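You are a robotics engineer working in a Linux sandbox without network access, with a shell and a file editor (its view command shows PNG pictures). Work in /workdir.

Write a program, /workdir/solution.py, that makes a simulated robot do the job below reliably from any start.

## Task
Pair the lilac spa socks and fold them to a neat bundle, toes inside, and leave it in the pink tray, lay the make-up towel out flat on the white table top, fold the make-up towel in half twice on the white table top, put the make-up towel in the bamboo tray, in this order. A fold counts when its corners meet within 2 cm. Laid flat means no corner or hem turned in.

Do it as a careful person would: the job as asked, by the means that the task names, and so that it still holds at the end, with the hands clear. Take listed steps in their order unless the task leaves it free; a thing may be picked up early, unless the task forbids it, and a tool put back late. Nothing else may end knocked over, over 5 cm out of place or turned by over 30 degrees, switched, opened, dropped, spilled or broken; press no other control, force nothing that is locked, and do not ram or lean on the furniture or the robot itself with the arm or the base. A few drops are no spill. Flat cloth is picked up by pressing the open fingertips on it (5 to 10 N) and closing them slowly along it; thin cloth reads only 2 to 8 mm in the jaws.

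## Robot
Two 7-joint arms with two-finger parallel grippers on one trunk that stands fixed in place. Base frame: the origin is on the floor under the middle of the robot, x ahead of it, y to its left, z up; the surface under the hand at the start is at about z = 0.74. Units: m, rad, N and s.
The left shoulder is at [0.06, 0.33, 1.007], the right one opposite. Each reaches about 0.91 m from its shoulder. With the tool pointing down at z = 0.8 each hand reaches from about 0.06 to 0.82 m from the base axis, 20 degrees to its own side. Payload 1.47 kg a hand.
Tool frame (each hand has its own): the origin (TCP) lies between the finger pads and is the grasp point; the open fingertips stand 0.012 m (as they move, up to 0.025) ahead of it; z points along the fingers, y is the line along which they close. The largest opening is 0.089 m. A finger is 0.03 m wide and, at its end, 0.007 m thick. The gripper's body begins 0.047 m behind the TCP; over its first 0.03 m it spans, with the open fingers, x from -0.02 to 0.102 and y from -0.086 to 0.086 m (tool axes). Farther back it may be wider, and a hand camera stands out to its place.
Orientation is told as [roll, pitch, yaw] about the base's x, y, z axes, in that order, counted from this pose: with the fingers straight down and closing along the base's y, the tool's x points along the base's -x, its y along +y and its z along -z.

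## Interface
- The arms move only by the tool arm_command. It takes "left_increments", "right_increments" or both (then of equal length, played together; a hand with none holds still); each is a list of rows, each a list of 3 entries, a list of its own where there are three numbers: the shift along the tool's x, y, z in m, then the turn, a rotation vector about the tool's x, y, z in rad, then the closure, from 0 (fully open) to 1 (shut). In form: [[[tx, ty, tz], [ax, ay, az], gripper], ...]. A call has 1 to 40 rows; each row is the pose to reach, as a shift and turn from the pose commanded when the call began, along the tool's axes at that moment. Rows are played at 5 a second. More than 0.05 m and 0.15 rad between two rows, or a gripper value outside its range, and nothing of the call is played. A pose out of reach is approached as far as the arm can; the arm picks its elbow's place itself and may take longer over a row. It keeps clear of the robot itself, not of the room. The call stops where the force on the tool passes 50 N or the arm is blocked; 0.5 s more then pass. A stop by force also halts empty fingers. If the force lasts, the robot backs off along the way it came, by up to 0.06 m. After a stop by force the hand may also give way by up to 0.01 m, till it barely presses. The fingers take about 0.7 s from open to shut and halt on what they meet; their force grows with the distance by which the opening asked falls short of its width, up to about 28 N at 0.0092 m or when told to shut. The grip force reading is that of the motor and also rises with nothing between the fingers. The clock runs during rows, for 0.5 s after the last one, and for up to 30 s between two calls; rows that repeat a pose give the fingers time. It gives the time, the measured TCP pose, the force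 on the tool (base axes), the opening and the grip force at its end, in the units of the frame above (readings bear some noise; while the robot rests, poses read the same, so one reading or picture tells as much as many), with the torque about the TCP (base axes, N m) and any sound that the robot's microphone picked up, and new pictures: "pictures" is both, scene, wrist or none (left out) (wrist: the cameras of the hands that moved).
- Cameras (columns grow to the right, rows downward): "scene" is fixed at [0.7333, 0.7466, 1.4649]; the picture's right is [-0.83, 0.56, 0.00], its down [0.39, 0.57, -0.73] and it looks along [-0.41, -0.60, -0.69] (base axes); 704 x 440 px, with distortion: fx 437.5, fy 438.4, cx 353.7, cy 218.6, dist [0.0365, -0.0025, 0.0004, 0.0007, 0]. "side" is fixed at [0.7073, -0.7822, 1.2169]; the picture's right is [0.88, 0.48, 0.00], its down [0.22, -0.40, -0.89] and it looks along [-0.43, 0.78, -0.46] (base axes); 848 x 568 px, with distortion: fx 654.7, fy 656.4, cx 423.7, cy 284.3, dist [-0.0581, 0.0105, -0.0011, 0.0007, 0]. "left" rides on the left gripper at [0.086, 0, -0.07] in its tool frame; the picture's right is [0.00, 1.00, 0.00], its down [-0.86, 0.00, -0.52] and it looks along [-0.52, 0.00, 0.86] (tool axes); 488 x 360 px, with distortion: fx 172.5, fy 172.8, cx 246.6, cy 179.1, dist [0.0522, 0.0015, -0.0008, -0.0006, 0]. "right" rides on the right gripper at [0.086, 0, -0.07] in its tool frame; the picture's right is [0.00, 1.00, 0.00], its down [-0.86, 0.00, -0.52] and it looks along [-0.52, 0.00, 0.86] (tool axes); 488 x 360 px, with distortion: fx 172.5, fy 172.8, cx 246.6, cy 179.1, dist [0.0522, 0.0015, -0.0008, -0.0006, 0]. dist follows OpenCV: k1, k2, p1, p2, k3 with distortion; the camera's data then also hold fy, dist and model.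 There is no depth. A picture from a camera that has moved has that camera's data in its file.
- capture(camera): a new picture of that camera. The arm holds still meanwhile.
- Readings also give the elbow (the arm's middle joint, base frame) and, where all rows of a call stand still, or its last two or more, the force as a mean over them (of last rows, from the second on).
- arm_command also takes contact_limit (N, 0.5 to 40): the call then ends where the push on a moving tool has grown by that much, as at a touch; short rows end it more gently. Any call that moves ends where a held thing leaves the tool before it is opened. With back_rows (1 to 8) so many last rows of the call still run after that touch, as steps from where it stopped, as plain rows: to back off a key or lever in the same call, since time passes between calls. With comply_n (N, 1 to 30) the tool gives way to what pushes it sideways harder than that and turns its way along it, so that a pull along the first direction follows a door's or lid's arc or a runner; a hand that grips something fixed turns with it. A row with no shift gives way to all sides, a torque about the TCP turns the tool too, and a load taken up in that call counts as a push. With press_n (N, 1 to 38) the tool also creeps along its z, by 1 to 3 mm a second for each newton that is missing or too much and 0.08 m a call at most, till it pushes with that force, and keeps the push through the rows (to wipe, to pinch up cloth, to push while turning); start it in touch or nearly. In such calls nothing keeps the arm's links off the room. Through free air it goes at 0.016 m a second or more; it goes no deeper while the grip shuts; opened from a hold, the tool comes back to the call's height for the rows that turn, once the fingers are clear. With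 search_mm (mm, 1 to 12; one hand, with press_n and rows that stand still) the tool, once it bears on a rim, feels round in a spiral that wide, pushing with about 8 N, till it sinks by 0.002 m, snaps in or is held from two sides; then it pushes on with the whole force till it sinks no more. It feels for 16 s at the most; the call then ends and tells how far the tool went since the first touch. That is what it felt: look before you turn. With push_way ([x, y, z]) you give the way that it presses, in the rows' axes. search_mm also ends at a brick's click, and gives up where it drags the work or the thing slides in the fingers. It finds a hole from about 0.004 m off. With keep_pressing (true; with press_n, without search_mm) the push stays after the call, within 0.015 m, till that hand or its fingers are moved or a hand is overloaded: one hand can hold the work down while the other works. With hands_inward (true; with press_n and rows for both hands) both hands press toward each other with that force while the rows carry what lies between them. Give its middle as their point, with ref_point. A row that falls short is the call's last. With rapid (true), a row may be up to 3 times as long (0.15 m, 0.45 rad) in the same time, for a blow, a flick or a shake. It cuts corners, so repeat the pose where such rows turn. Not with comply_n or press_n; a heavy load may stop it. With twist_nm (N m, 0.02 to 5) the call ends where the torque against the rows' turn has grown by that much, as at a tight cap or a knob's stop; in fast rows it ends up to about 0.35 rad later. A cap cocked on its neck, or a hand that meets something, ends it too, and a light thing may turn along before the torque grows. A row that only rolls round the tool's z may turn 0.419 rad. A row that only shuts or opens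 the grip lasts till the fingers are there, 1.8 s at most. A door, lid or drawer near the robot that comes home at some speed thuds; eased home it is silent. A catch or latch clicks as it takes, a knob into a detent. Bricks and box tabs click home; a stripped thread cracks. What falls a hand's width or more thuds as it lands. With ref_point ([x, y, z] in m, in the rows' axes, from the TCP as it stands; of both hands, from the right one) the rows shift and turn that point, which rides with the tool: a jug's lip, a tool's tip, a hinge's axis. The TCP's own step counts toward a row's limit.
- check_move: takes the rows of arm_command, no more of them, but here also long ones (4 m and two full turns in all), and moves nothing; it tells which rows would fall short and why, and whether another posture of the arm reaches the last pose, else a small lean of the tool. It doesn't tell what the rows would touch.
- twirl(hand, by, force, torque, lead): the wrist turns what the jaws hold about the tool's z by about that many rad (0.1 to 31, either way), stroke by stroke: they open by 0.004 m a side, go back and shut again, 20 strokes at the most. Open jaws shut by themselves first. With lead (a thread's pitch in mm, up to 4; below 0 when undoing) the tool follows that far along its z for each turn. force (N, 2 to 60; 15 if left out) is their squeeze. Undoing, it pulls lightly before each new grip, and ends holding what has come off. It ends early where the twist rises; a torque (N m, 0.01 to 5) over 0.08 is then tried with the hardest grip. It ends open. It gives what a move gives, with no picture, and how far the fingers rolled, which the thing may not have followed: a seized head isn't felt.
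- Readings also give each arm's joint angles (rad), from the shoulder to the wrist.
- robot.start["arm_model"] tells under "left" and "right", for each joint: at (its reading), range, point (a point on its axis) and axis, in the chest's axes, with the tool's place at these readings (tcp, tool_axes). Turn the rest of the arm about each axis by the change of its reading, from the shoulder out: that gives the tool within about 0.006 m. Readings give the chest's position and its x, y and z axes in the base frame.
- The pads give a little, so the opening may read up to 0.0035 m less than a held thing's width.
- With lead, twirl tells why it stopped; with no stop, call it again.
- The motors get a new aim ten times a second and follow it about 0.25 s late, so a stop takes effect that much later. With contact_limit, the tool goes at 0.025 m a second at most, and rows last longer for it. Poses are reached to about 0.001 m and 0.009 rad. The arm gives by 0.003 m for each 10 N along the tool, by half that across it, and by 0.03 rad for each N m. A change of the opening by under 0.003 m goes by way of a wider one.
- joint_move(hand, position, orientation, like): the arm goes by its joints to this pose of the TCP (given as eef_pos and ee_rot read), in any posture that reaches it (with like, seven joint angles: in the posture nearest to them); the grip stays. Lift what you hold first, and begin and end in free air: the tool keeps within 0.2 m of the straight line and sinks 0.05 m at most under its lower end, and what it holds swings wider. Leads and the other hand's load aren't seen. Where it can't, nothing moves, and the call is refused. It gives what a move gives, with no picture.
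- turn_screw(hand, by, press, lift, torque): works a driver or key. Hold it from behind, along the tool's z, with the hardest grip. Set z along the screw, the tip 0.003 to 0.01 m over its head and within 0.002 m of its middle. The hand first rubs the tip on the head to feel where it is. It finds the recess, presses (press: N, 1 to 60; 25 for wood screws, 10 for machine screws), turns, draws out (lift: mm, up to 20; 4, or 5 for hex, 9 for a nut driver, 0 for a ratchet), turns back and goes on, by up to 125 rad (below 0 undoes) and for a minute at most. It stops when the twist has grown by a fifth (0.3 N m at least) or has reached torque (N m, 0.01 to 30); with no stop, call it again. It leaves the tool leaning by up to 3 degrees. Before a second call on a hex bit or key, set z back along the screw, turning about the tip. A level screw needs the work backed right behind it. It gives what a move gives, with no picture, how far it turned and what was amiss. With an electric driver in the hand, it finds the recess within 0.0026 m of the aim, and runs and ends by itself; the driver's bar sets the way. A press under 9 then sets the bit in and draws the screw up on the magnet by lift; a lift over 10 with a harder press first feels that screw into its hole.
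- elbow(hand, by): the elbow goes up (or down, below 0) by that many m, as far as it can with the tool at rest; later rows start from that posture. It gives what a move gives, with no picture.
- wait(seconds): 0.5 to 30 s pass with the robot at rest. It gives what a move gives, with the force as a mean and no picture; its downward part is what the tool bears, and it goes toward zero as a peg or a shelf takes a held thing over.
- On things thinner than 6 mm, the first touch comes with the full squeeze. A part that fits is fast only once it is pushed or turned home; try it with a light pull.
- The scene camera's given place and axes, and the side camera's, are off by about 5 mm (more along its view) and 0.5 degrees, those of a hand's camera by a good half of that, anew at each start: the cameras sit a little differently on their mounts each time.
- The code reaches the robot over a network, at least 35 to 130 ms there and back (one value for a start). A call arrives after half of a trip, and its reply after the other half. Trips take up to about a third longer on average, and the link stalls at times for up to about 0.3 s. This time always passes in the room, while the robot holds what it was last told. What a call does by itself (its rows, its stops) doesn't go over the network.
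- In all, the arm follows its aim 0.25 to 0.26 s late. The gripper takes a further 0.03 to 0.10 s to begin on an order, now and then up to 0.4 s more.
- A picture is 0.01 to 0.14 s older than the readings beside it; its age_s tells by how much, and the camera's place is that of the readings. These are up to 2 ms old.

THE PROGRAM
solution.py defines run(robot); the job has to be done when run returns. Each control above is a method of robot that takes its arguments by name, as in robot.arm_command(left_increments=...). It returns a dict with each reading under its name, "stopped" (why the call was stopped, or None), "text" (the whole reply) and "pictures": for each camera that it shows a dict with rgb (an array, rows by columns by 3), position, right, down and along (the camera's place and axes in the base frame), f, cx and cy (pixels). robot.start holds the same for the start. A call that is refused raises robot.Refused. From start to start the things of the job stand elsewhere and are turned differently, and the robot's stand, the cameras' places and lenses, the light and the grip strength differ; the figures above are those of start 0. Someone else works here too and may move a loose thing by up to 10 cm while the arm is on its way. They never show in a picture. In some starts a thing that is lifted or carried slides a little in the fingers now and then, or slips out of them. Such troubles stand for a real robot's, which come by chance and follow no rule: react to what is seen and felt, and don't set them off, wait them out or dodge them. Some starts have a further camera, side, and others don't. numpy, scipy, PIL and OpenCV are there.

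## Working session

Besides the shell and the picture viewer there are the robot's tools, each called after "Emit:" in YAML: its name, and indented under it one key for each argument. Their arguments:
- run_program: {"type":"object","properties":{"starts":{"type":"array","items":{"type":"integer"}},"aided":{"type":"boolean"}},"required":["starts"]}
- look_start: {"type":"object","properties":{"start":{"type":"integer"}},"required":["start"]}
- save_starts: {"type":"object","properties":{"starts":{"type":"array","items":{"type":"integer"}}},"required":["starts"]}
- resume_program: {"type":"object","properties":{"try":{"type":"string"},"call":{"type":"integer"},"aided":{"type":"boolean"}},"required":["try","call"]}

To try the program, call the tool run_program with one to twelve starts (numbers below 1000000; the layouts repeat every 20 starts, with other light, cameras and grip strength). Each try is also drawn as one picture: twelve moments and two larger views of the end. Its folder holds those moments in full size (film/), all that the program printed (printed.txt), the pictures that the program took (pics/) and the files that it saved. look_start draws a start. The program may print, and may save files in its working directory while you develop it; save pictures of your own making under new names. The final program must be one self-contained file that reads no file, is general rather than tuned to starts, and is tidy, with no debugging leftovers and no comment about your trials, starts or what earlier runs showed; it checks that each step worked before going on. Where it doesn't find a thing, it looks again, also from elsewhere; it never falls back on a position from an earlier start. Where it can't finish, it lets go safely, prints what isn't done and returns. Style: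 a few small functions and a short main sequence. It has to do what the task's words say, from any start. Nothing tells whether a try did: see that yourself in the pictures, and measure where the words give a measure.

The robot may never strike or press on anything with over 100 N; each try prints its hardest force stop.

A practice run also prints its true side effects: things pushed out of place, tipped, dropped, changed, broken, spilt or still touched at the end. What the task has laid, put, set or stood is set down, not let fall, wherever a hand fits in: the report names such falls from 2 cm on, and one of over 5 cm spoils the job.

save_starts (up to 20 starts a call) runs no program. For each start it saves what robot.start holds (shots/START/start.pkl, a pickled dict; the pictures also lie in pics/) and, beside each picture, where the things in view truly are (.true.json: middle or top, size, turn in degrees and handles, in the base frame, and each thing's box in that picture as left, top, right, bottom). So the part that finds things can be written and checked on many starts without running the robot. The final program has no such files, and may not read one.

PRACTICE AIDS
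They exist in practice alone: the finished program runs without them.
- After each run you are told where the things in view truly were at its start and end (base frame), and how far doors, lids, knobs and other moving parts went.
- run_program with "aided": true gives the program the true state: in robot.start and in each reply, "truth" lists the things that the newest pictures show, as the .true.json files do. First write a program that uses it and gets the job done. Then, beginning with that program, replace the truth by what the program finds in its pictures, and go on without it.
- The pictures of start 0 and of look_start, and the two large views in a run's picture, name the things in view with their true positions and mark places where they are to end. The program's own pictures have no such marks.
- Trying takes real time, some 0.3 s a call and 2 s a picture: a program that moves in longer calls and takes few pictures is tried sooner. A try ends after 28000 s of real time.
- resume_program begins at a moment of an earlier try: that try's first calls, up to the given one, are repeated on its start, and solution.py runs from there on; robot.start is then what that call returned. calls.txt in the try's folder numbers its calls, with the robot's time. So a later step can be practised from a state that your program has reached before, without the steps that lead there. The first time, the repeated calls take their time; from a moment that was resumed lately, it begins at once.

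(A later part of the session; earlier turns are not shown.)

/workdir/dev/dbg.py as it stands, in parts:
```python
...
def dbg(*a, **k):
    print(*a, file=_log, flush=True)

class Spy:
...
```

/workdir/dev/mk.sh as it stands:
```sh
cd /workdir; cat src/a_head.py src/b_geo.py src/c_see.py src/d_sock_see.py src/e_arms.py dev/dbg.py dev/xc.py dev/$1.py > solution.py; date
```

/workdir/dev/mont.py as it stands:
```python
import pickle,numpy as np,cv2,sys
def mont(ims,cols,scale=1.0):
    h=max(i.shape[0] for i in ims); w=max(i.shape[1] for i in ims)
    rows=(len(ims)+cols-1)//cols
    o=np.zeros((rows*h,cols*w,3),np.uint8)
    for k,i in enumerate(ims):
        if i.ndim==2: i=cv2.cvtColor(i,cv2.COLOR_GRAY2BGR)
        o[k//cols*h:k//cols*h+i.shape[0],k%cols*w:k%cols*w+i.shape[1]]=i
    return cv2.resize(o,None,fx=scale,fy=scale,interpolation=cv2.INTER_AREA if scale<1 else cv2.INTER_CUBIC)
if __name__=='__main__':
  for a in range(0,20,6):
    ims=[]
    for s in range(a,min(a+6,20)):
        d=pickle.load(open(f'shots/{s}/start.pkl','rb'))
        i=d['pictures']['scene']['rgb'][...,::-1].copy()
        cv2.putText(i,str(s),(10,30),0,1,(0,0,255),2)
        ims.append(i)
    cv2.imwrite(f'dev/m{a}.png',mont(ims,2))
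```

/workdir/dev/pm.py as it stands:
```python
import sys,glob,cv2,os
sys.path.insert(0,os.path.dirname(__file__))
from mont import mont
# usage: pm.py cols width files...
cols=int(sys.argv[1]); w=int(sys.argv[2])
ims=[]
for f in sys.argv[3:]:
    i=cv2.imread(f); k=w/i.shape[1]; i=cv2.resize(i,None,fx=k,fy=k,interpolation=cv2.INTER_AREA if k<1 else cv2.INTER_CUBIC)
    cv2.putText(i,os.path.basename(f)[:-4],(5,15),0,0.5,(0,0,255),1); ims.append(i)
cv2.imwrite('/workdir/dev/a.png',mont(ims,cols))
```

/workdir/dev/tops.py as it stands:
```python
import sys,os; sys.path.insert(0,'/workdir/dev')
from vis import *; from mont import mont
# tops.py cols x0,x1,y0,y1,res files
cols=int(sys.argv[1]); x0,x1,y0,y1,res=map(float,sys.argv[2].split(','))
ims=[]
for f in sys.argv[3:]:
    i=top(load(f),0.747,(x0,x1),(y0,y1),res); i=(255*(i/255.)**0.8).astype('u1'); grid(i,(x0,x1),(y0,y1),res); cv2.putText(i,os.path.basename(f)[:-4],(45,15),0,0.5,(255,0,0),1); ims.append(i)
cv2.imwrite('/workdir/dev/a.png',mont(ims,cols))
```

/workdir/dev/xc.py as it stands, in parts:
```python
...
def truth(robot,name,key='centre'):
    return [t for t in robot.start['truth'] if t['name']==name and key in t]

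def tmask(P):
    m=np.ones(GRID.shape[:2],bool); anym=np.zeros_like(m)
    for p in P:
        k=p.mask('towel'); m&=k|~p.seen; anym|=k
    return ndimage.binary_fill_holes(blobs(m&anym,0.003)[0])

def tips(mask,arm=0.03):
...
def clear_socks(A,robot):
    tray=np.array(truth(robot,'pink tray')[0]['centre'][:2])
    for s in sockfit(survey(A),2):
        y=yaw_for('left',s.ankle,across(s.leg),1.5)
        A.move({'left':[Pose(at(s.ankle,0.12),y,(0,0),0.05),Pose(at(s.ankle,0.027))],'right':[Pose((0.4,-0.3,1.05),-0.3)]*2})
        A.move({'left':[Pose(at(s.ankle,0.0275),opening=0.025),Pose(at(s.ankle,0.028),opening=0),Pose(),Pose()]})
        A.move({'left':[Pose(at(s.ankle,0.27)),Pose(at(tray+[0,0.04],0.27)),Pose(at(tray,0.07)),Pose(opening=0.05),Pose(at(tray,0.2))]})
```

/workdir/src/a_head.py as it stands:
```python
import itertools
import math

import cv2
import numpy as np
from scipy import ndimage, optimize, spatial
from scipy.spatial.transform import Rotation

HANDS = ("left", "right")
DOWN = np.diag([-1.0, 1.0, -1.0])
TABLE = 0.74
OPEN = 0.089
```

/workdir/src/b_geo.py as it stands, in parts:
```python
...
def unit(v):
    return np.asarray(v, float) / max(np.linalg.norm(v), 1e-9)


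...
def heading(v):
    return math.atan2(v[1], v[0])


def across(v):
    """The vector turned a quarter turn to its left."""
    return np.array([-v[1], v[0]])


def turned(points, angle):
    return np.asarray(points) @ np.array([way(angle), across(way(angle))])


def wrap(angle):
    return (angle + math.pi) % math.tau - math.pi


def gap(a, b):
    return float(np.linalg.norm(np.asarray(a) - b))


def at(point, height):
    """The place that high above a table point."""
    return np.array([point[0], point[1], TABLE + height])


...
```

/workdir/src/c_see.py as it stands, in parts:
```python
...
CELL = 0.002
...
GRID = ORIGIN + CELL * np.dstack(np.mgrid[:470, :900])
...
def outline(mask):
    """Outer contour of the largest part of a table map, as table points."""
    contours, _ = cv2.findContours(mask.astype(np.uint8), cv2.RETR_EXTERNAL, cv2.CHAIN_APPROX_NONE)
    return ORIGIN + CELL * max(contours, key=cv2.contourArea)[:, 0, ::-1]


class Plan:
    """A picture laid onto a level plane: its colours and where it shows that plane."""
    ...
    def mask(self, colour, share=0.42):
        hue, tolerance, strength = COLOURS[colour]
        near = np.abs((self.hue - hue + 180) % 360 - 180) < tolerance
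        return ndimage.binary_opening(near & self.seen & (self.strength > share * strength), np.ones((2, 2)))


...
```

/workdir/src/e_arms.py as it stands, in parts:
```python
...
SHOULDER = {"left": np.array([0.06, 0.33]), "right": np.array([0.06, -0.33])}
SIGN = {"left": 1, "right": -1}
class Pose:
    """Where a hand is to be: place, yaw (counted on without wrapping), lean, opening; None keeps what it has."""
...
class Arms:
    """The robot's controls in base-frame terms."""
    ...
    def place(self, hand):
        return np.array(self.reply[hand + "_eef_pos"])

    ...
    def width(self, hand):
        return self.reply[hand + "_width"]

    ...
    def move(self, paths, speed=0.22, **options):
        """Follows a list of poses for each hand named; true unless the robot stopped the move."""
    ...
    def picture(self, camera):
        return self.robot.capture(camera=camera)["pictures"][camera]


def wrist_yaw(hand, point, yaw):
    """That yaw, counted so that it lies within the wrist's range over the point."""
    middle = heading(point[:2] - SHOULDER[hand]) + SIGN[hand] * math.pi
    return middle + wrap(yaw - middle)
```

View /workdir/dev/a.png

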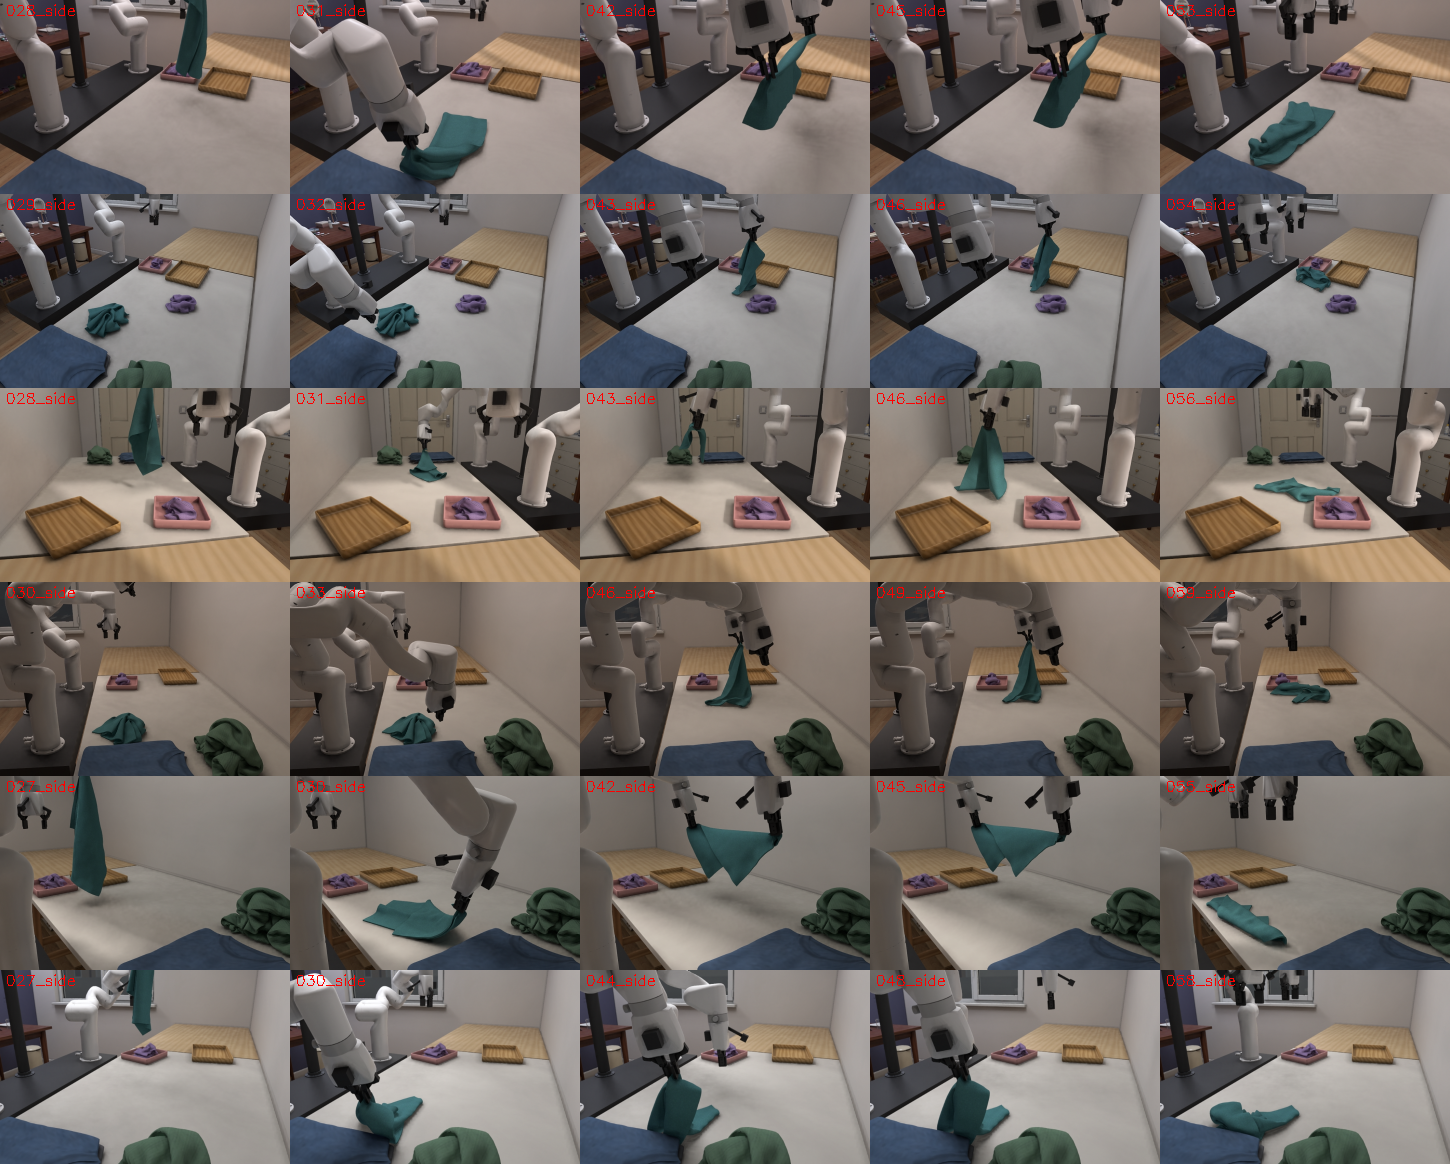

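```bash
cd /workdir; cat > dev/lg.py <<'E'
import sys,re
# lg.py log from to
a=int(sys.argv[2]) if len(sys.argv)>2 else 0; b=int(sys.argv[3]) if len(sys.argv)>3 else 9999
n=0
for l in open(sys.argv[1]):
    m=re.match(r'  #(\d+) ',l)
    if m: n=int(m.group(1))
    if not a<=n<=b or 'capture' in l: continue
    l=re.sub(r'(-?\d+\.\d{3})\d+',r'\1',l.strip()); l=re.sub(r' r=\[[^\]]*\]','',l).replace(', ',',').replace('np.float64','').replace('array','').replace('approached as far as the arm can','')
    print(l[:260])
E
head -1 runs/005_start3/log.txt; python3 dev/lg.py runs/005_start3/log.txt 17 22;echo; python3 dev/lg.py runs/005_start8/log.txt 18 23; echo; python3 dev/lg.py runs/005_start7/log.txt 29 38; echo;  python3 dev/lg.py runs/005_start14/log.txt 28 34; echo; python3 dev/lg.py runs/005_start10/log.txt 28 38; cd runs; python3 ../dev/pm.py 4 350 $(for d in 005_start{0,3,7,8,10,14}; do ls $d/pics/*t.png | tail -n +6 | head -4; done)
```

```text
/workdir/runs/005_start3
#17 [45.1|3] arm 4 {'press_n': 6} R p=[0.335,-0.275,0.768] F=[-1.2,0.2,5.4] w=0.043 g=1.0
#18 [47.7|8] arm 4 {'press_n': 6} R p=[0.335,-0.275,0.768] F=[-1.1,0.0,6.1] w=0.0 g=22.7
#20 [53.1|7] arm 24  L p=[0.300,0.449,1.048] F=[-0.4,-0.1,0.5] w=0.086 g=0.1 R p=[0.382,-0.149,1.287] F=[1.4,0.5,-0.3] w=0.0 g=22.7
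#21 [55.0|3] arm 6  L p=[0.300,0.450,1.049] F=[-0.3,-0.4,0.0] w=0.086 g=0.1 R p=[0.420,0.069,1.320] F=[-0.3,-0.1,-0.5] w=0.0 g=22.6

#18 [44.7|8] arm 4 {'press_n': 6} R p=[0.256,-0.244,0.768] F=[0.4,-0.4,5.1] w=0.0 g=22.3
#20 [51.1|10] arm 25  L p=[0.299,0.446,1.048] F=[0.5,0.4,0.7] w=0.088 g=0.1 R p=[0.388,-0.065,1.293] F=[-0.5,-0.8,-0.1] w=0.0 g=23.2
#21 [52.9|4] arm 5  L p=[0.299,0.450,1.051] F=[-0.7,-0.1,0.1] w=0.088 g=0.0 R p=[0.419,0.119,1.318] F=[0.1,-0.2,-0.5] w=0.0 g=23.5
#23 [58.5|10] arm 20  R p=[0.449,-0.376,0.877] F=[-0.1,0.4,0.6] w=0.0 g=22.9

#29 [66.5|6] arm 4 {'press_n': 6} L p=[0.470,-0.027,0.766] F=[-1.0,1.2,5.9] w=0.044 g=0.7
#30 [73.5|58] arm 4 {'press_n': 6} L p=[0.471,-0.029,0.768] F=[0.2,-2.1,5.9] w=0.006 g=11.2
#32 [76.5|26] arm 12  L p=[0.581,0.121,1.064] F=[0.4,-2.5,-1.6] w=0.004 g=27.8 R p=[0.584,-0.378,1.069] F=[0.9,3.1,-0.4] w=0.005 g=5.7
#35 [79.9|28] arm 8 {'contact_limit': 3} L p=[0.58,0.183,1.069] F=[-0.7,0.3,-0.5] w=0.004 g=28.1 stopped in row 7 (right hand): the held thing left the tool; the commanded pose is now the measured one
span 0.564
#38 [83.6|24] arm 15  L p=[0.319,0.168,0.780] F=[1.0,-0.5,1.4] w=0.004 g=27.6 R p=[0.319,-0.378,0.78] F=[0.4,0.1,0.1] w=0.0 g=22.4

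#28 [63.8|6] arm 4 {'press_n': 6} L p=[0.450,-0.060,0.767] F=[0.6,0.0,3.0] w=0.043 g=0.4
#29 [65.2|6] arm 4 {'press_n': 6} L p=[0.451,-0.062,0.766] F=[-1.3,0.5,5.1] w=0.043 g=1.0
#30 [72.0|44] arm 4 {'press_n': 6} L p=[0.451,-0.063,0.768] F=[-0.6,-1.6,5.9] w=0.003 g=5.3
#32 [73.9|10] arm 15  L p=[0.493,0.035,0.867] F=[0.5,1.6,2.6] w=0.0 g=22.8 R p=[0.493,-0.310,0.946] F=[-0.5,0.4,1.7] w=0.008 g=18.1 stopped in row 7 (left hand): the held thing left the tool; the commanded pose is now the measured one

#28 [66.8|8] arm 4 {'press_n': 6} L p=[0.478,0.112,0.765] F=[-1.5,0.4,5.6] w=0.044 g=0.9
#29 [69.4|17] arm 4 {'press_n': 6} L p=[0.478,0.111,0.767] F=[-0.4,-2.0,5.3] w=0.004 g=22.9
#31 [72.4|22] arm 12  L p=[0.579,0.220,1.067] F=[-0.7,-2.1,-0.8] w=0.004 g=22.5 R p=[0.579,-0.280,1.069] F=[-1.0,1.9,-0.3] w=0.004 g=5.9
#34 [75.8|20] arm 8 {'contact_limit': 3} L p=[0.580,0.275,1.069] F=[0.2,-4.7,0.7] w=0.004 g=23.2 stopped in row 7 (left hand): the force on the tool changed by as much as was asked; the commanded pose now lies on the row's line,as far along as the tool got
span 0.551
#37 [79.6|30] arm 15  L p=[0.319,0.260,0.779] F=[0.7,-3.1,-0.1] w=0.004 g=23.0 R p=[0.321,-0.281,0.781] F=[0.6,2.5,1.0] w=0.004 g=6.8
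#38 [81.4|7] arm 4  L p=[0.320,0.261,0.878] F=[-0.3,-0.5,0.4] w=0.039 g=0.1 R p=[0.321,-0.282,0.877] F=[-0.7,0.6,0.2] w=0.039 g=0.1
```

View /workdir/dev/a.png

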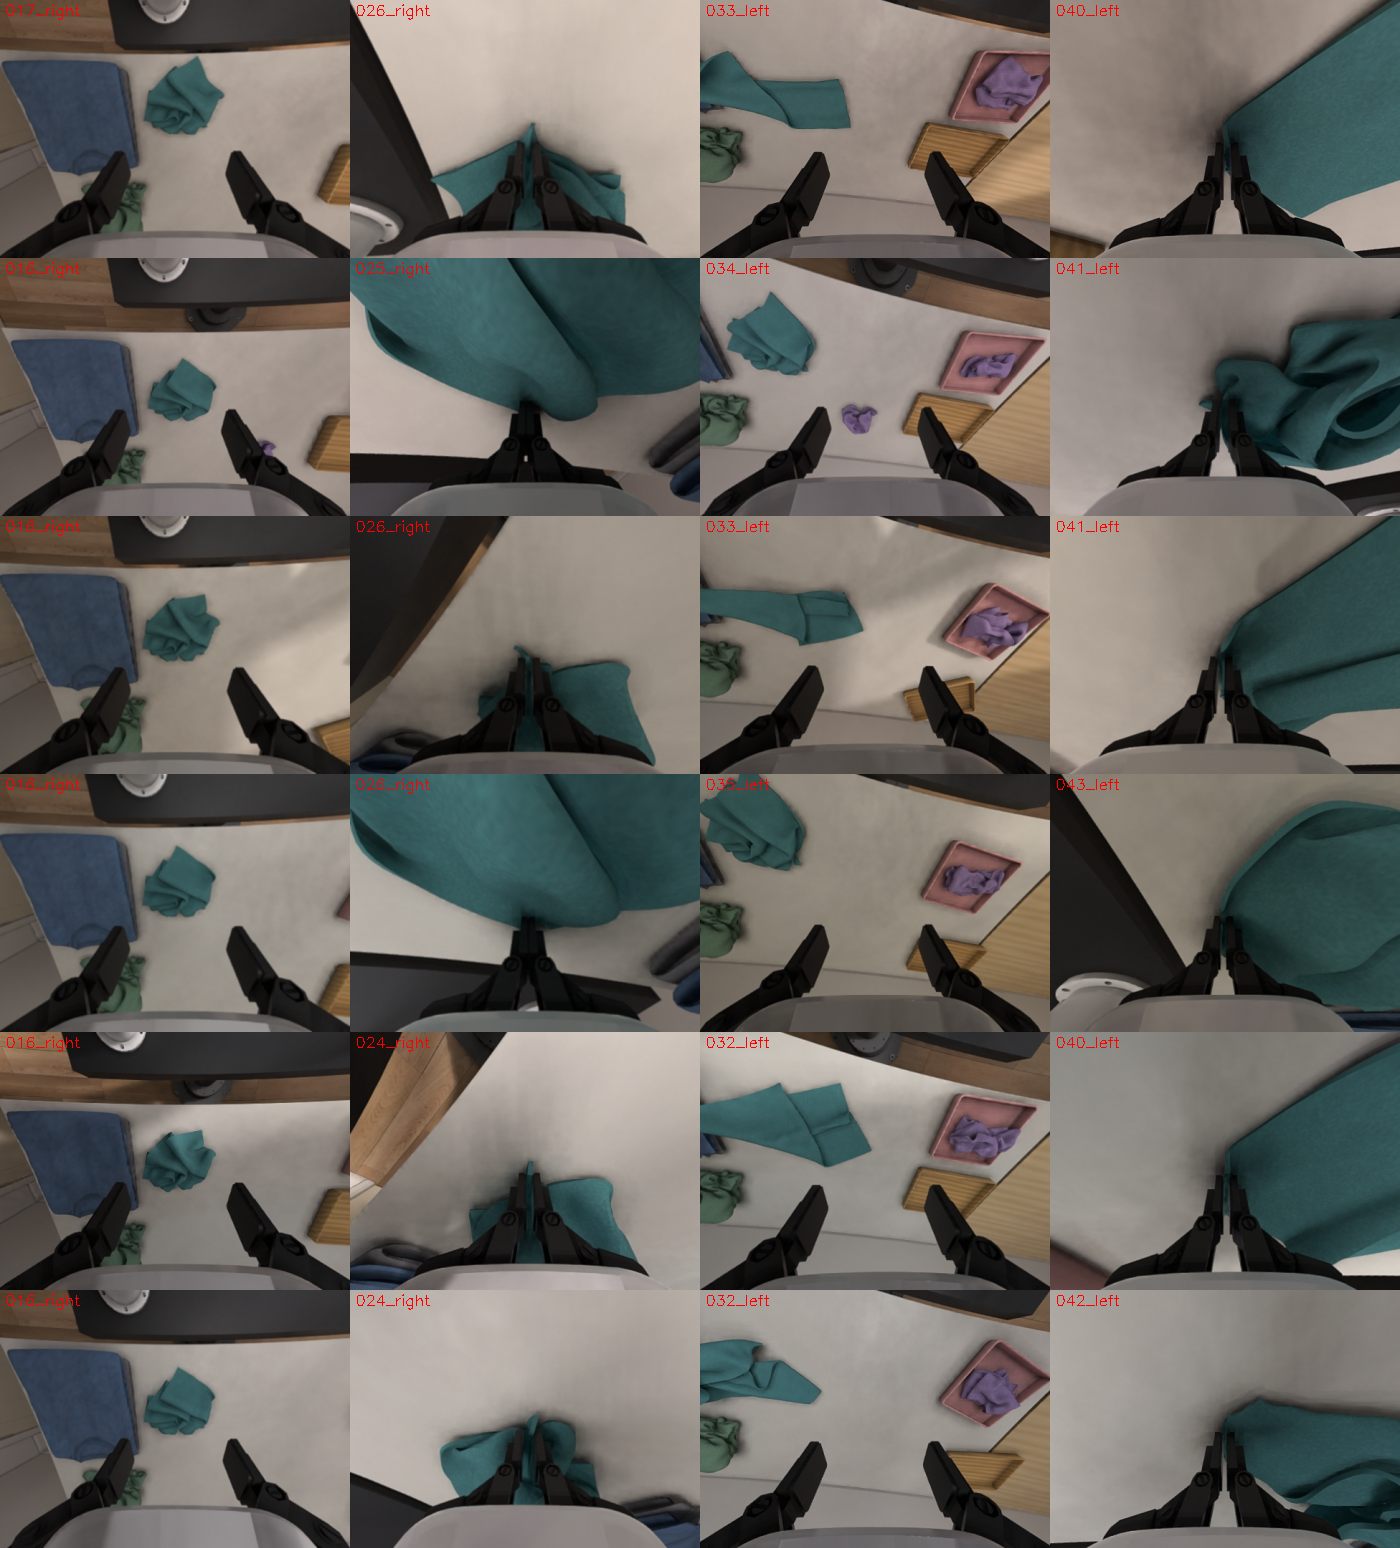

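```bash
cd /workdir/runs; python3 ../dev/tops.py 3 0.15,0.75,-0.55,0.35,0.002 005_start0/pics/033_left.png 005_start7/pics/033_left.png 005_start10/pics/032_left.png $(for d in 0 10 8; do ls 005_start$d/pics/*left.png | tail -1; done)
```

```text
(no output)
```

View /workdir/dev/a.png

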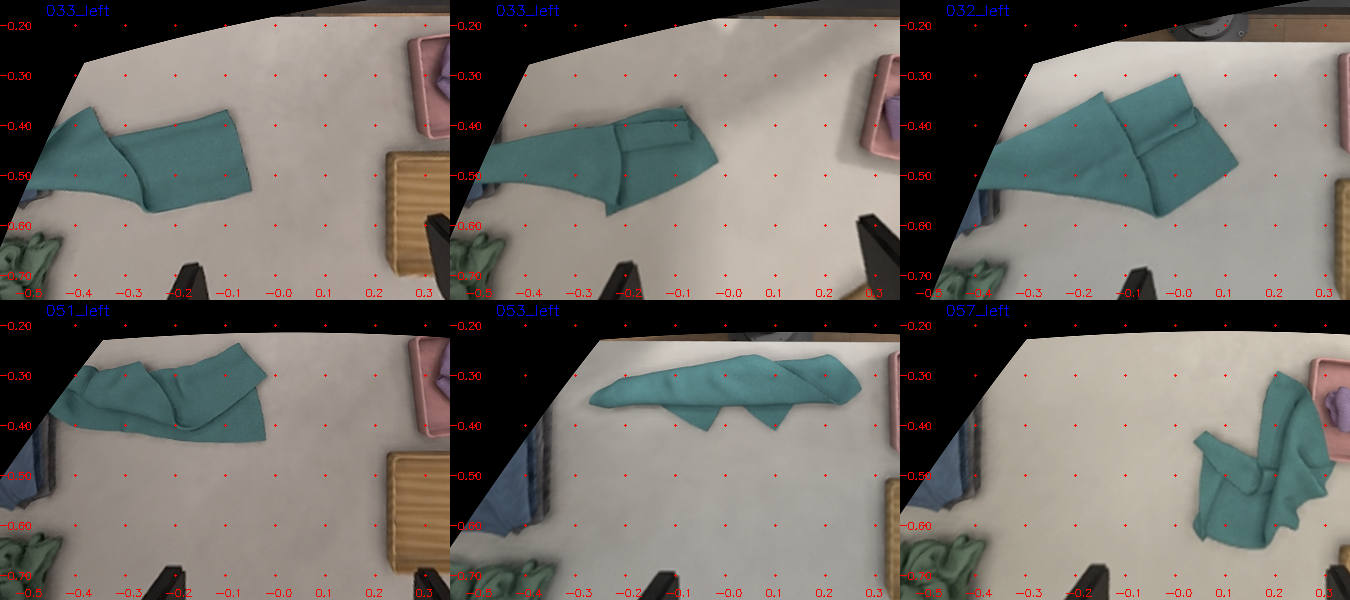

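```bash
cd /workdir; cat > dev/e5.py <<'E'
import os
START=int(os.getcwd().split('start')[-1].split('_')[0])
VAR=(START//20)%2

def look(A,z=0.42):
    A.move({h:[Pose(at((0.42,-0.06+0.16*SIGN[h]),z),0.2*SIGN[h],(0.,0),OPEN)] for h in HANDS})
    return [Plan(A.picture(h),0.004) for h in HANDS]

def park(h): return Pose(at((0.36,0.45*SIGN[h]),0.33),1.4*SIGN[h],(0,0))
def other(h): return 'left' if h=='right' else 'right'

def grip_yaw(A,h,p,n,later=0.0):
    mid=heading(p[:2]-SHOULDER[h])+SIGN[h]*math.pi
    ys=[wrist_yaw(h,p,heading(n)+s*math.pi/2) for s in (1,-1)]
    return min(ys,key=lambda y:max(abs(y-mid),abs(y+later-mid))*3*(max(abs(y-mid),abs(y+later-mid))>2.3)+0.3*abs(y-A.yaw[h]))

def nip(A,grips,width=0.044,force=6,h0=0.036):
    A.move({h:[Pose(at(p,h0),y,(0,0),width)]*2 for h,(p,y) in grips.items()},0.15)
    for i in range(6):
        A.move({h:[Pose()]*4 for h in grips},press_n=force)
        if all(A.reply[h+'_force'][2]>0.6*force for h in grips): break
    ws=list(np.arange(width-0.011,0.004,-0.011))+[0,0]
    if VAR==0:
        A.move({h:[Pose(opening=w) for w in ws] for h in grips})
    else:
        A.move({h:[Pose(opening=w) for w in (0.029,0.014)] for h in grips},press_n=force)
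        A.move({h:[Pose(A.place(h)-[0,0,0.001],opening=0)]*2 for h in grips})
    A.move({h:[Pose(A.place(h)+[0,0,0.015])] for h in grips})
    return all(A.width(h)>0.0012 for h in grips)

def take(A,spots,later={},bite=0.008,refine=True):
    yaws={h:grip_yaw(A,h,p,n,later.get(h,0)) for h,(p,n) in spots.items()}
    paths={h:[Pose(at(spots[h][0],0.13),yaws[h],(0,0),0.044)] if h in spots else [park(h)] for h in HANDS}
    if len(spots)==1:
        h=next(iter(spots)); A.move({other(h):[park(other(h))]}); paths.pop(other(h))
    A.move(paths)
    grips={}
    for h,(p,n) in spots.items():
        if refine:
            P=Plan(A.picture(h),0.004); m=P.mask('towel')
            pts=GRID[m&(np.linalg.norm(GRID-p,axis=2)<0.03)]
            if len(pts)<20: dbg('gone'); return None
            d=(pts-p)@n; q=pts[d<d.min()+0.003].mean(0); dbg('refined',q-p); p=q
        grips[h]=(p+bite*n,yaws[h])
    ok=nip(A,grips)
    for h in grips: A.picture(h)
    return grips if ok else None

def let_go(A,hs=HANDS,away={}):
    A.move({h:[Pose(opening=max(A.opening[h],0.025)),Pose(),Pose(A.place(h)+[*away.get(h,(0,0)),0.03]),Pose(A.place(h)+[*away.get(h,(0,0)),0.10])] for h in hs},0.12)

def trail(A,h,tip,y0):
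    if not take(A,{h:tip[:2]}): return let_go(A,[h])
    s=SIGN[h]; p=A.place(h)[:2]; yaw=A.yaw[h]
    top=np.array([0.42,y0-0.22*s]); end=np.array([0.47,y0+0.27*s]); u=unit(top-end)
    y=wrist_yaw(h,end,yaw+wrap(heading(u)-heading(tip[1])))
    mid=heading(end-SHOULDER[h])+s*math.pi
    if abs(y-mid)>2.3: y-=math.pi*np.sign(y-mid)
    out=unit(top-SHOULDER[h])
    ok=A.move({h:[Pose(at(p+0.3*(top-p),0.30),(yaw+y)/2),Pose(at((p+top)/2,0.5),y,0.5*out),Pose(at(top,0.60),y,0.9*out),Pose(at(top,0.60)),
               Pose(at(top-0.12*u,0.52),None,0.7*out),Pose(at(end+0.04*u,0.12),None,0.4*u),Pose(at(end,0.04),None,0.3*u)]},0.2)
    A.picture('side')
    let_go(A,[h],{h:-0.02*u})

def spread(A,a,b,y0):
    if a[0][1]<b[0][1]: a,b=b,a
    spots={'left':a[:2],'right':b[:2]}
    later={};face={}
    for h in HANDS:
        p,n=spots[h]; hem=across(n)*np.sign(across(n)@(spots[other(h)][0]-p))
        later[h]=wrap(heading([0,-SIGN[h]])-heading(hem)); face[h]=turned(n,later[h])[0]
    g=take(A,spots,later)
    if not g: return let_go(A)
    d=gap(g['left'][0],g['right'][0])-0.02
    sx=1.0 if sum(face.values())>-0.5 else -1.0
    dbg('face',face,'d',d)
    xs,xe=(0.70,0.33) if sx>0 else (0.29,0.66)
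    ok=A.move({h:[Pose(at(g[h][0]+0.01*unit(g[other(h)][0]-g[h][0]),0.12)),Pose(at((0.5,y0+SIGN[h]*d/2),0.40),g[h][1]+later[h])] for h in HANDS},0.18)
    ok=ok and A.move({h:[Pose(at((0.5,y0+SIGN[h]*0.30),0.40))] for h in HANDS},0.03,contact_limit=2)
    span=gap(A.place('left'),A.place('right')); dbg('span',span)
    half=span/2-0.006
    A.move({h:[Pose(at((0.5,y0+SIGN[h]*half),0.40)),Pose(at((xs,y0+SIGN[h]*half),0.35),None,(0.4*sx,0)),Pose(),Pose(),Pose()] for h in HANDS},0.15)
    A.picture('side')
    A.move({h:[Pose(at((xs-0.12*sx,y0+SIGN[h]*half),0.26))] for h in HANDS},0.15)
    A.picture('side')
    A.move({h:[Pose(at((xe+0.03*sx,y0+SIGN[h]*half),0.05)),Pose(at((xe,y0+SIGN[h]*half),0.034))] for h in HANDS},0.15)
    A.picture('side')
    let_go(A,HANDS,{h:np.array([-0.02*sx,0]) for h in HANDS})

def run(robot):
    A=Arms(Spy(robot))
    A.yaw={'left':0.,'right':0.}
    clear_socks(A,robot)
    y0=truth(robot,'white table top','top')[0]['top'][1]
    x0=truth(robot,'white table top','top')[0]['top'][0]-0.395
    for k in range(6):
        P=look(A); m=tmask(P); T=tips(m)
        area=m.sum()*CELL**2; c=GRID[m].mean(0); rect=cv2.minAreaRect(outline(m).astype('f4'))
        dbg('LOOK',A.robot.n,area,rect,[(t[0].round(3).tolist(),round(math.degrees(t[2]))) for t in T])
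        if area>0.985*rect[1][0]*rect[1][1] and area>0.14: break
        T=[t for t in T if t[0][0]>x0+0.025 and min(gap(t[0],SHOULDER[h]) for h in HANDS)>0.2]
        pairs=[(gap(a[0],b[0]),a,b) for a,b in itertools.combinations(T,2)]
        edge=[(abs(d-0.5)/0.02+max(a[2],b[2],1.6)/0.2,a,b) for d,a,b in pairs if 0.465<d<0.52 and max(a[2],b[2])<1.9] if area>0.085 else []
        diag=[(-d,a,b) for d,a,b in pairs if d>0.51]
        if edge: dbg('EDGE'); spread(A,*min(edge,key=lambda e:e[0])[1:],y0)
        elif diag: dbg('DIAG'); spread(A,*min(diag,key=lambda e:e[0])[1:],y0)
        else:
            if k==0 or rect[1][0]<0.33 and rect[1][1]<0.33: t=min(T,key=lambda t:t[2])
            else: t=max(T,key=lambda t:gap(t[0],held))
            h='left' if t[0][1]>y0 else 'right'
            dbg('TRAIL',h); trail(A,h,t,y0); held=A.place(h)[:2]
    look(A)
E
sh dev/mk.sh e5
```

```text
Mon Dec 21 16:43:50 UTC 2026
```

Emit:
run_program:
  starts: [0,7,10,12,16,23,28,34,37,39]
  aided: true

```text
start 0: the program ran to its end; ended at 210 s after 99 calls; force stops 0; side effects: none; picture: runs/006_start0/film.png
truly, at the start (base frame, m): pink tray top [0.316, 0.382, 0.746], turned -83.0 degrees; lilac spa sock middle [0.583, -0.013, 0.743]; lilac spa sock middle [0.325, 0.016, 0.743]; make-up towel middle [0.328, -0.29, 0.761]; white table top top [0.584, -0.1, 0.74], turned -90.0 degrees; bamboo tray top [0.569, 0.375, 0.746], turned -90.0 degrees; bamboo tray middle [0.569, 0.375, 0.757], turned -90.0 degrees; pink tray middle [0.316, 0.382, 0.757], turned -83.0 degrees
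truly, at the end (base frame, m): pink tray top [0.316, 0.382, 0.746], turned -83.0 degrees; lilac spa sock middle [0.308, 0.4, 0.777]; lilac spa sock middle [0.325, 0.394, 0.759]; make-up towel middle [0.443, -0.168, 0.751]; white table top top [0.584, -0.1, 0.74], turned -90.0 degrees; bamboo tray top [0.569, 0.375, 0.746], turned -90.0 degrees

start 7: the program ran to its end; ended at 190 s after 93 calls; force stops 0; side effects: none; picture: runs/006_start7/film.png
truly, at the start (base frame, m): pink tray top [0.372, 0.402, 0.746], turned -102.0 degrees; lilac spa sock middle [0.286, 0.047, 0.743]; lilac spa sock middle [0.564, 0.059, 0.743]; make-up towel middle [0.37, -0.296, 0.762]; white table top top [0.584, -0.1, 0.74], turned -90.0 degrees; bamboo tray top [0.77, 0.42, 0.746], turned 123.0 degrees; pink tray middle [0.372, 0.402, 0.757], turned -102.0 degrees
truly, at the end (base frame, m): pink tray top [0.372, 0.402, 0.746], turned -102.0 degrees; lilac spa sock middle [0.371, 0.424, 0.758]; lilac spa sock middle [0.383, 0.405, 0.776]; make-up towel middle [0.424, -0.167, 0.755]; white table top top [0.584, -0.1, 0.74], turned -90.0 degrees; bamboo tray top [0.77, 0.42, 0.746], turned 123.0 degrees

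start 10: the program crashed; ended at 159 s after 71 calls; force stops 0; side effects: spa towel is still touched; picture: runs/006_start10/film.png
truly, at the start (base frame, m): pink tray top [0.35, 0.438, 0.746], turned -88.0 degrees; lilac spa sock middle [0.341, 0.145, 0.743]; lilac spa sock middle [0.585, 0.097, 0.743]; make-up towel middle [0.422, -0.197, 0.762]; white table top top [0.634, 0.0, 0.74], turned -90.0 degrees; bamboo tray top [0.619, 0.475, 0.746], turned -90.0 degrees; pink tray middle [0.35, 0.438, 0.757], turned -88.0 degrees; bamboo tray middle [0.619, 0.475, 0.757], turned -90.0 degrees
truly, at the end (base frame, m): lilac spa sock middle [0.358, 0.437, 0.758]; lilac spa sock middle [0.368, 0.453, 0.78]; make-up towel middle [0.467, -0.22, 1.101]; white table top top [0.634, 0.0, 0.74], turned -90.0 degrees; bamboo tray top [0.619, 0.475, 0.746], turned -90.0 degrees; folded blue t-shirt middle [0.438, -0.484, 0.769], turned -89.0 degrees; folded grey t-shirt middle [0.455, -0.479, 0.749], turned -91.0 degrees
Traceback (most recent call last):
  File "solution.py", line 514, in run
    dbg('TRAIL',h); trail(A,h,t,y0); held=A.place(h)[:2]
                    ~~~~~^^^^^^^^^^
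  File "solution.py", line 463, in trail
    ok=A.move({h:[Pose(at(p+0.3*(top-p),0.30),(yaw+y)/2),Pose(at((p+top)/2,0.5),y,0.5*out),Pose(at(top,0.60),y,0.9*out),Pose(at(top,0.60)),
  File "solution.py", line 302, in move
    self.reply = self.robot.arm_command(**rows, **options)
                 ~~~~~~~~~~~~~~~~~~~~~~^^^^^^^^^^^^^^^^^^^
  File "solution.py", line 332, in call
    r = f(**kw); self.n += 1
Refused: row 1 steps farther than a row can; nothing moved

start 12: the program ran to its end; ended at 221 s after 101 calls; force stops 0; side effects: none; picture: runs/006_start12/film.png
truly, at the start (base frame, m): pink tray top [0.35, 0.409, 0.746], turned -90.0 degrees; lilac spa sock middle [0.424, 0.085, 0.743]; lilac spa sock middle [0.633, 0.06, 0.743]; make-up towel middle [0.413, -0.216, 0.761]; white table top top [0.634, -0.05, 0.74], turned -90.0 degrees; bamboo tray top [0.625, 0.433, 0.746], turned -92.0 degrees; pink tray middle [0.35, 0.409, 0.757], turned -90.0 degrees; folded blue t-shirt middle [0.438, -0.534, 0.769], turned -89.0 degrees; bamboo tray middle [0.625, 0.433, 0.757], turned -92.0 degrees; folded grey t-shirt middle [0.455, -0.529, 0.749], turned -91.0 degrees
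truly, at the end (base frame, m): pink tray top [0.35, 0.409, 0.746], turned -90.0 degrees; lilac spa sock middle [0.349, 0.42, 0.763]; lilac spa sock middle [0.666, 0.046, 0.758]; make-up towel middle [0.46, -0.077, 0.753]; white table top top [0.634, -0.05, 0.74], turned -90.0 degrees; bamboo tray top [0.625, 0.433, 0.746], turned -92.0 degrees

start 16: the program ran to its end; ended at 175 s after 89 calls; force stops 2, the hardest at 50 N; side effects: none; picture: runs/006_start16/film.png
truly, at the start (base frame, m): pink tray top [0.315, 0.375, 0.746], turned -89.0 degrees; lilac spa sock middle [0.324, 0.034, 0.743]; lilac spa sock middle [0.583, 0.028, 0.743]; make-up towel middle [0.349, -0.314, 0.761]; white table top top [0.584, -0.1, 0.74], turned -90.0 degrees; bamboo tray top [0.578, 0.378, 0.746], turned -93.0 degrees; pink tray middle [0.315, 0.375, 0.757], turned -89.0 degrees
truly, at the end (base frame, m): pink tray top [0.315, 0.375, 0.746], turned -89.0 degrees; lilac spa sock middle [0.32, 0.385, 0.758]; lilac spa sock middle [0.293, 0.405, 0.777]; make-up towel middle [0.46, -0.247, 0.758]; white table top top [0.584, -0.1, 0.74], turned -90.0 degrees; bamboo tray top [0.578, 0.378, 0.746], turned -93.0 degrees

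start 23: the program crashed; ended at 193 s after 108 calls; force stops 0; side effects: none; picture: runs/006_start23/film.png
truly, at the start (base frame, m): pink tray top [0.361, 0.381, 0.746], turned -85.0 degrees; lilac spa sock middle [0.424, 0.012, 0.743]; lilac spa sock middle [0.634, 0.017, 0.743]; make-up towel middle [0.44, -0.282, 0.762]; white table top top [0.634, -0.1, 0.74], turned -90.0 degrees; bamboo tray top [0.619, 0.375, 0.746], turned -90.0 degrees; pink tray middle [0.361, 0.381, 0.757], turned -85.0 degrees; bamboo tray middle [0.619, 0.375, 0.757], turned -90.0 degrees
truly, at the end (base frame, m): lilac spa sock middle [0.354, 0.388, 0.764]; lilac spa sock middle [0.636, 0.017, 0.742]; make-up towel middle [0.416, -0.328, 0.765]; white table top top [0.634, -0.1, 0.74], turned -90.0 degrees; bamboo tray top [0.619, 0.375, 0.746], turned -90.0 degrees; folded blue t-shirt middle [0.438, -0.584, 0.769], turned -89.0 degrees; folded grey t-shirt middle [0.455, -0.579, 0.749], turned -91.0 degrees
Traceback (most recent call last):
  File "solution.py", line 515, in run
    look(A)
    ~~~~^^^
  File "solution.py", line 409, in look
    A.move({h:[Pose(at((0.42,-0.06+0.16*SIGN[h]),z),0.2*SIGN[h],(0.,0),OPEN)] for h in HANDS})
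    ~~~~~~^^^^^^^^^^^^^^^^^^^^^^^^^^^^^^^^^^^^^^^^^^^^^^^^^^^^^^^^^^^^^^^^^^^^^^^^^^^^^^^^^^^^
  File "solution.py", line 302, in move
    self.reply = self.robot.arm_command(**rows, **options)
                 ~~~~~~~~~~~~~~~~~~~~~~^^^^^^^^^^^^^^^^^^^
  File "solution.py", line 332, in call
    r = f(**kw); self.n += 1
Refused: row 1 steps farther than a row can; nothing moved

start 28: the program ran to its end; ended at 203 s after 110 calls; force stops 0; side effects: none; picture: runs/006_start28/film.png
truly, at the start (base frame, m): pink tray top [0.37, 0.374, 0.746], turned -96.0 degrees; lilac spa sock middle [0.324, 0.071, 0.743]; lilac spa sock middle [0.584, 0.1, 0.743]; make-up towel middle [0.362, -0.248, 0.761]; white table top top [0.584, -0.05, 0.74], turned -90.0 degrees; bamboo tray top [0.755, 0.486, 0.746], turned -91.0 degrees; green t-shirt middle [0.712, -0.49, 0.785]; folded blue t-shirt middle [0.388, -0.534, 0.769], turned -89.0 degrees; folded grey t-shirt middle [0.405, -0.529, 0.749], turned -91.0 degrees; pink tray middle [0.37, 0.374, 0.757], turned -96.0 degrees
truly, at the end (base frame, m): lilac spa sock middle [0.372, 0.392, 0.757]; lilac spa sock middle [0.36, 0.378, 0.78]; make-up towel middle [0.473, 0.046, 0.757]; white table top top [0.584, -0.05, 0.74], turned -90.0 degrees; bamboo tray top [0.755, 0.486, 0.746], turned -91.0 degrees

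start 34: the program ran to its end; ended at 206 s after 105 calls; force stops 0; side effects: none; picture: runs/006_start34/film.png
truly, at the start (base frame, m): pink tray top [0.34, 0.474, 0.746], turned -106.0 degrees; lilac spa sock middle [0.283, 0.133, 0.743]; lilac spa sock middle [0.559, 0.155, 0.743]; make-up towel middle [0.373, -0.199, 0.762]; white table top top [0.584, 0.0, 0.74], turned -90.0 degrees; bamboo tray top [0.704, 0.654, 0.746], turned -81.0 degrees; pink tray middle [0.34, 0.474, 0.757], turned -106.0 degrees
truly, at the end (base frame, m): pink tray top [0.34, 0.474, 0.746], turned -106.0 degrees; lilac spa sock middle [0.343, 0.487, 0.756]; lilac spa sock middle [0.348, 0.489, 0.778]; make-up towel middle [0.47, 0.093, 0.756]; white table top top [0.584, 0.0, 0.74], turned -90.0 degrees; bamboo tray top [0.704, 0.654, 0.746], turned -81.0 degrees

start 37: the program crashed; ended at 174 s after 90 calls; force stops 0; side effects: spa towel is still touched; picture: runs/006_start37/film.png
truly, at the start (base frame, m): pink tray top [0.384, 0.408, 0.746], turned -78.0 degrees; lilac spa sock middle [0.534, 0.021, 0.743]; lilac spa sock middle [0.325, 0.04, 0.743]; make-up towel middle [0.37, -0.287, 0.761]; white table top top [0.584, -0.1, 0.74], turned -90.0 degrees; bamboo tray top [0.781, 0.485, 0.746], turned -16.0 degrees; green t-shirt middle [0.712, -0.541, 0.785]; pink tray middle [0.384, 0.408, 0.757], turned -78.0 degrees; folded blue t-shirt middle [0.388, -0.584, 0.769], turned -89.0 degrees; folded grey t-shirt middle [0.405, -0.579, 0.749], turned -91.0 degrees
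truly, at the end (base frame, m): lilac spa sock middle [0.394, 0.433, 0.779]; lilac spa sock middle [0.398, 0.412, 0.757]; make-up towel middle [0.447, -0.326, 1.095]; white table top top [0.584, -0.1, 0.74], turned -90.0 degrees; bamboo tray top [0.781, 0.485, 0.746], turned -16.0 degrees; folded blue t-shirt middle [0.388, -0.584, 0.769], turned -89.0 degrees; folded grey t-shirt middle [0.405, -0.579, 0.749], turned -91.0 degrees
Traceback (most recent call last):
  File "solution.py", line 514, in run
    dbg('TRAIL',h); trail(A,h,t,y0); held=A.place(h)[:2]
                    ~~~~~^^^^^^^^^^
  File "solution.py", line 463, in trail
    ok=A.move({h:[Pose(at(p+0.3*(top-p),0.30),(yaw+y)/2),Pose(at((p+top)/2,0.5),y,0.5*out),Pose(at(top,0.60),y,0.9*out),Pose(at(top,0.60)),
  File "solution.py", line 302, in move
    self.reply = self.robot.arm_command(**rows, **options)
                 ~~~~~~~~~~~~~~~~~~~~~~^^^^^^^^^^^^^^^^^^^
  File "solution.py", line 332, in call
    r = f(**kw); self.n += 1
Refused: row 1 steps farther than a row can; nothing moved

start 39: the program crashed; ended at 148 s after 73 calls; force stops 0; side effects: spa towel is still touched; picture: runs/006_start39/film.png
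truly, at the start (base frame, m): pink tray top [0.452, 0.338, 0.746], turned -124.0 degrees; lilac spa sock middle [0.584, -0.031, 0.743]; lilac spa sock middle [0.423, -0.034, 0.743]; make-up towel middle [0.38, -0.348, 0.762]; white table top top [0.634, -0.15, 0.74], turned -90.0 degrees; bamboo tray top [0.813, 0.493, 0.746], turned 33.0 degrees; pink tray middle [0.452, 0.338, 0.757], turned -124.0 degrees
truly, at the end (base frame, m): pink tray top [0.452, 0.338, 0.746], turned -124.0 degrees; lilac spa sock middle [0.459, 0.348, 0.778]; lilac spa sock middle [0.436, 0.343, 0.757]; make-up towel middle [0.474, -0.293, 1.011]; white table top top [0.634, -0.15, 0.74], turned -90.0 degrees; bamboo tray top [0.813, 0.493, 0.746], turned 33.0 degrees; folded blue t-shirt middle [0.438, -0.634, 0.769], turned -89.0 degrees; folded grey t-shirt middle [0.455, -0.629, 0.749], turned -91.0 degrees
Traceback (most recent call last):
  File "solution.py", line 514, in run
    dbg('TRAIL',h); trail(A,h,t,y0); held=A.place(h)[:2]
                    ~~~~~^^^^^^^^^^
  File "solution.py", line 463, in trail
    ok=A.move({h:[Pose(at(p+0.3*(top-p),0.30),(yaw+y)/2),Pose(at((p+top)/2,0.5),y,0.5*out),Pose(at(top,0.60),y,0.9*out),Pose(at(top,0.60)),
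  File "solution.py", line 302, in move
    self.reply = self.robot.arm_command(**rows, **options)
                 ~~~~~~~~~~~~~~~~~~~~~~^^^^^^^^^^^^^^^^^^^
  File "solution.py", line 332, in call
    r = f(**kw); self.n += 1
Refused: row 1 steps farther than a row can; nothing moved
```

```bash
cd /workdir; for d in runs/006*; do echo $d $(grep -E -o "^(EDGE|DIAG|TRAIL|gone|span 0\....|LOOK [0-9]+ 0\....)|left the tool|out of reach" $d/log.txt | tr '\n' ';'); done
```

```text
runs/006_start0 LOOK 12 0.034;TRAIL;LOOK 24 0.034;TRAIL;LOOK 36 0.035;TRAIL;LOOK 53 0.043;TRAIL;out of reach;out of reach;LOOK 69 0.035;TRAIL;LOOK 85 0.068;TRAIL;left the tool;
runs/006_start10 LOOK 12 0.032;TRAIL;LOOK 27 0.048;TRAIL;LOOK 44 0.050;TRAIL;LOOK 61 0.044;TRAIL;out of reach;
runs/006_start12 out of reach;LOOK 12 0.032;TRAIL;LOOK 28 0.047;TRAIL;LOOK 41 0.046;TRAIL;LOOK 59 0.046;TRAIL;left the tool;LOOK 73 0.046;TRAIL;LOOK 89 0.050;TRAIL;
runs/006_start16 LOOK 12 0.033;TRAIL;LOOK 24 0.033;TRAIL;LOOK 36 0.033;TRAIL;LOOK 52 0.040;TRAIL;left the tool;LOOK 65 0.039;TRAIL;LOOK 77 0.040;TRAIL;
runs/006_start23 left the tool;LOOK 12 0.032;TRAIL;LOOK 29 0.047;TRAIL;LOOK 42 0.047;TRAIL;LOOK 60 0.049;TRAIL;left the tool;LOOK 73 0.050;TRAIL;LOOK 92 0.052;TRAIL;out of reach;out of reach;out of reach;
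runs/006_start28 LOOK 12 0.032;TRAIL;LOOK 29 0.041;TRAIL;left the tool;LOOK 44 0.043;TRAIL;LOOK 62 0.033;TRAIL;LOOK 75 0.036;TRAIL;LOOK 92 0.038;TRAIL;
runs/006_start34 LOOK 12 0.032;TRAIL;LOOK 29 0.035;TRAIL;LOOK 45 0.039;TRAIL;LOOK 58 0.039;TRAIL;LOOK 75 0.052;TRAIL;LOOK 92 0.048;TRAIL;
runs/006_start37 LOOK 12 0.033;TRAIL;LOOK 29 0.034;TRAIL;LOOK 44 0.035;TRAIL;out of reach;out of reach;LOOK 61 0.021;TRAIL;LOOK 78 0.053;TRAIL;out of reach;
runs/006_start39 LOOK 12 0.033;TRAIL;LOOK 29 0.048;TRAIL;left the tool;LOOK 44 0.049;TRAIL;LOOK 62 0.060;TRAIL;out of reach;
runs/006_start7 LOOK 12 0.034;TRAIL;left the tool;LOOK 28 0.048;TRAIL;LOOK 40 0.050;TRAIL;LOOK 52 0.052;TRAIL;LOOK 68 0.039;TRAIL;left the tool;LOOK 81 0.040;TRAIL;
```

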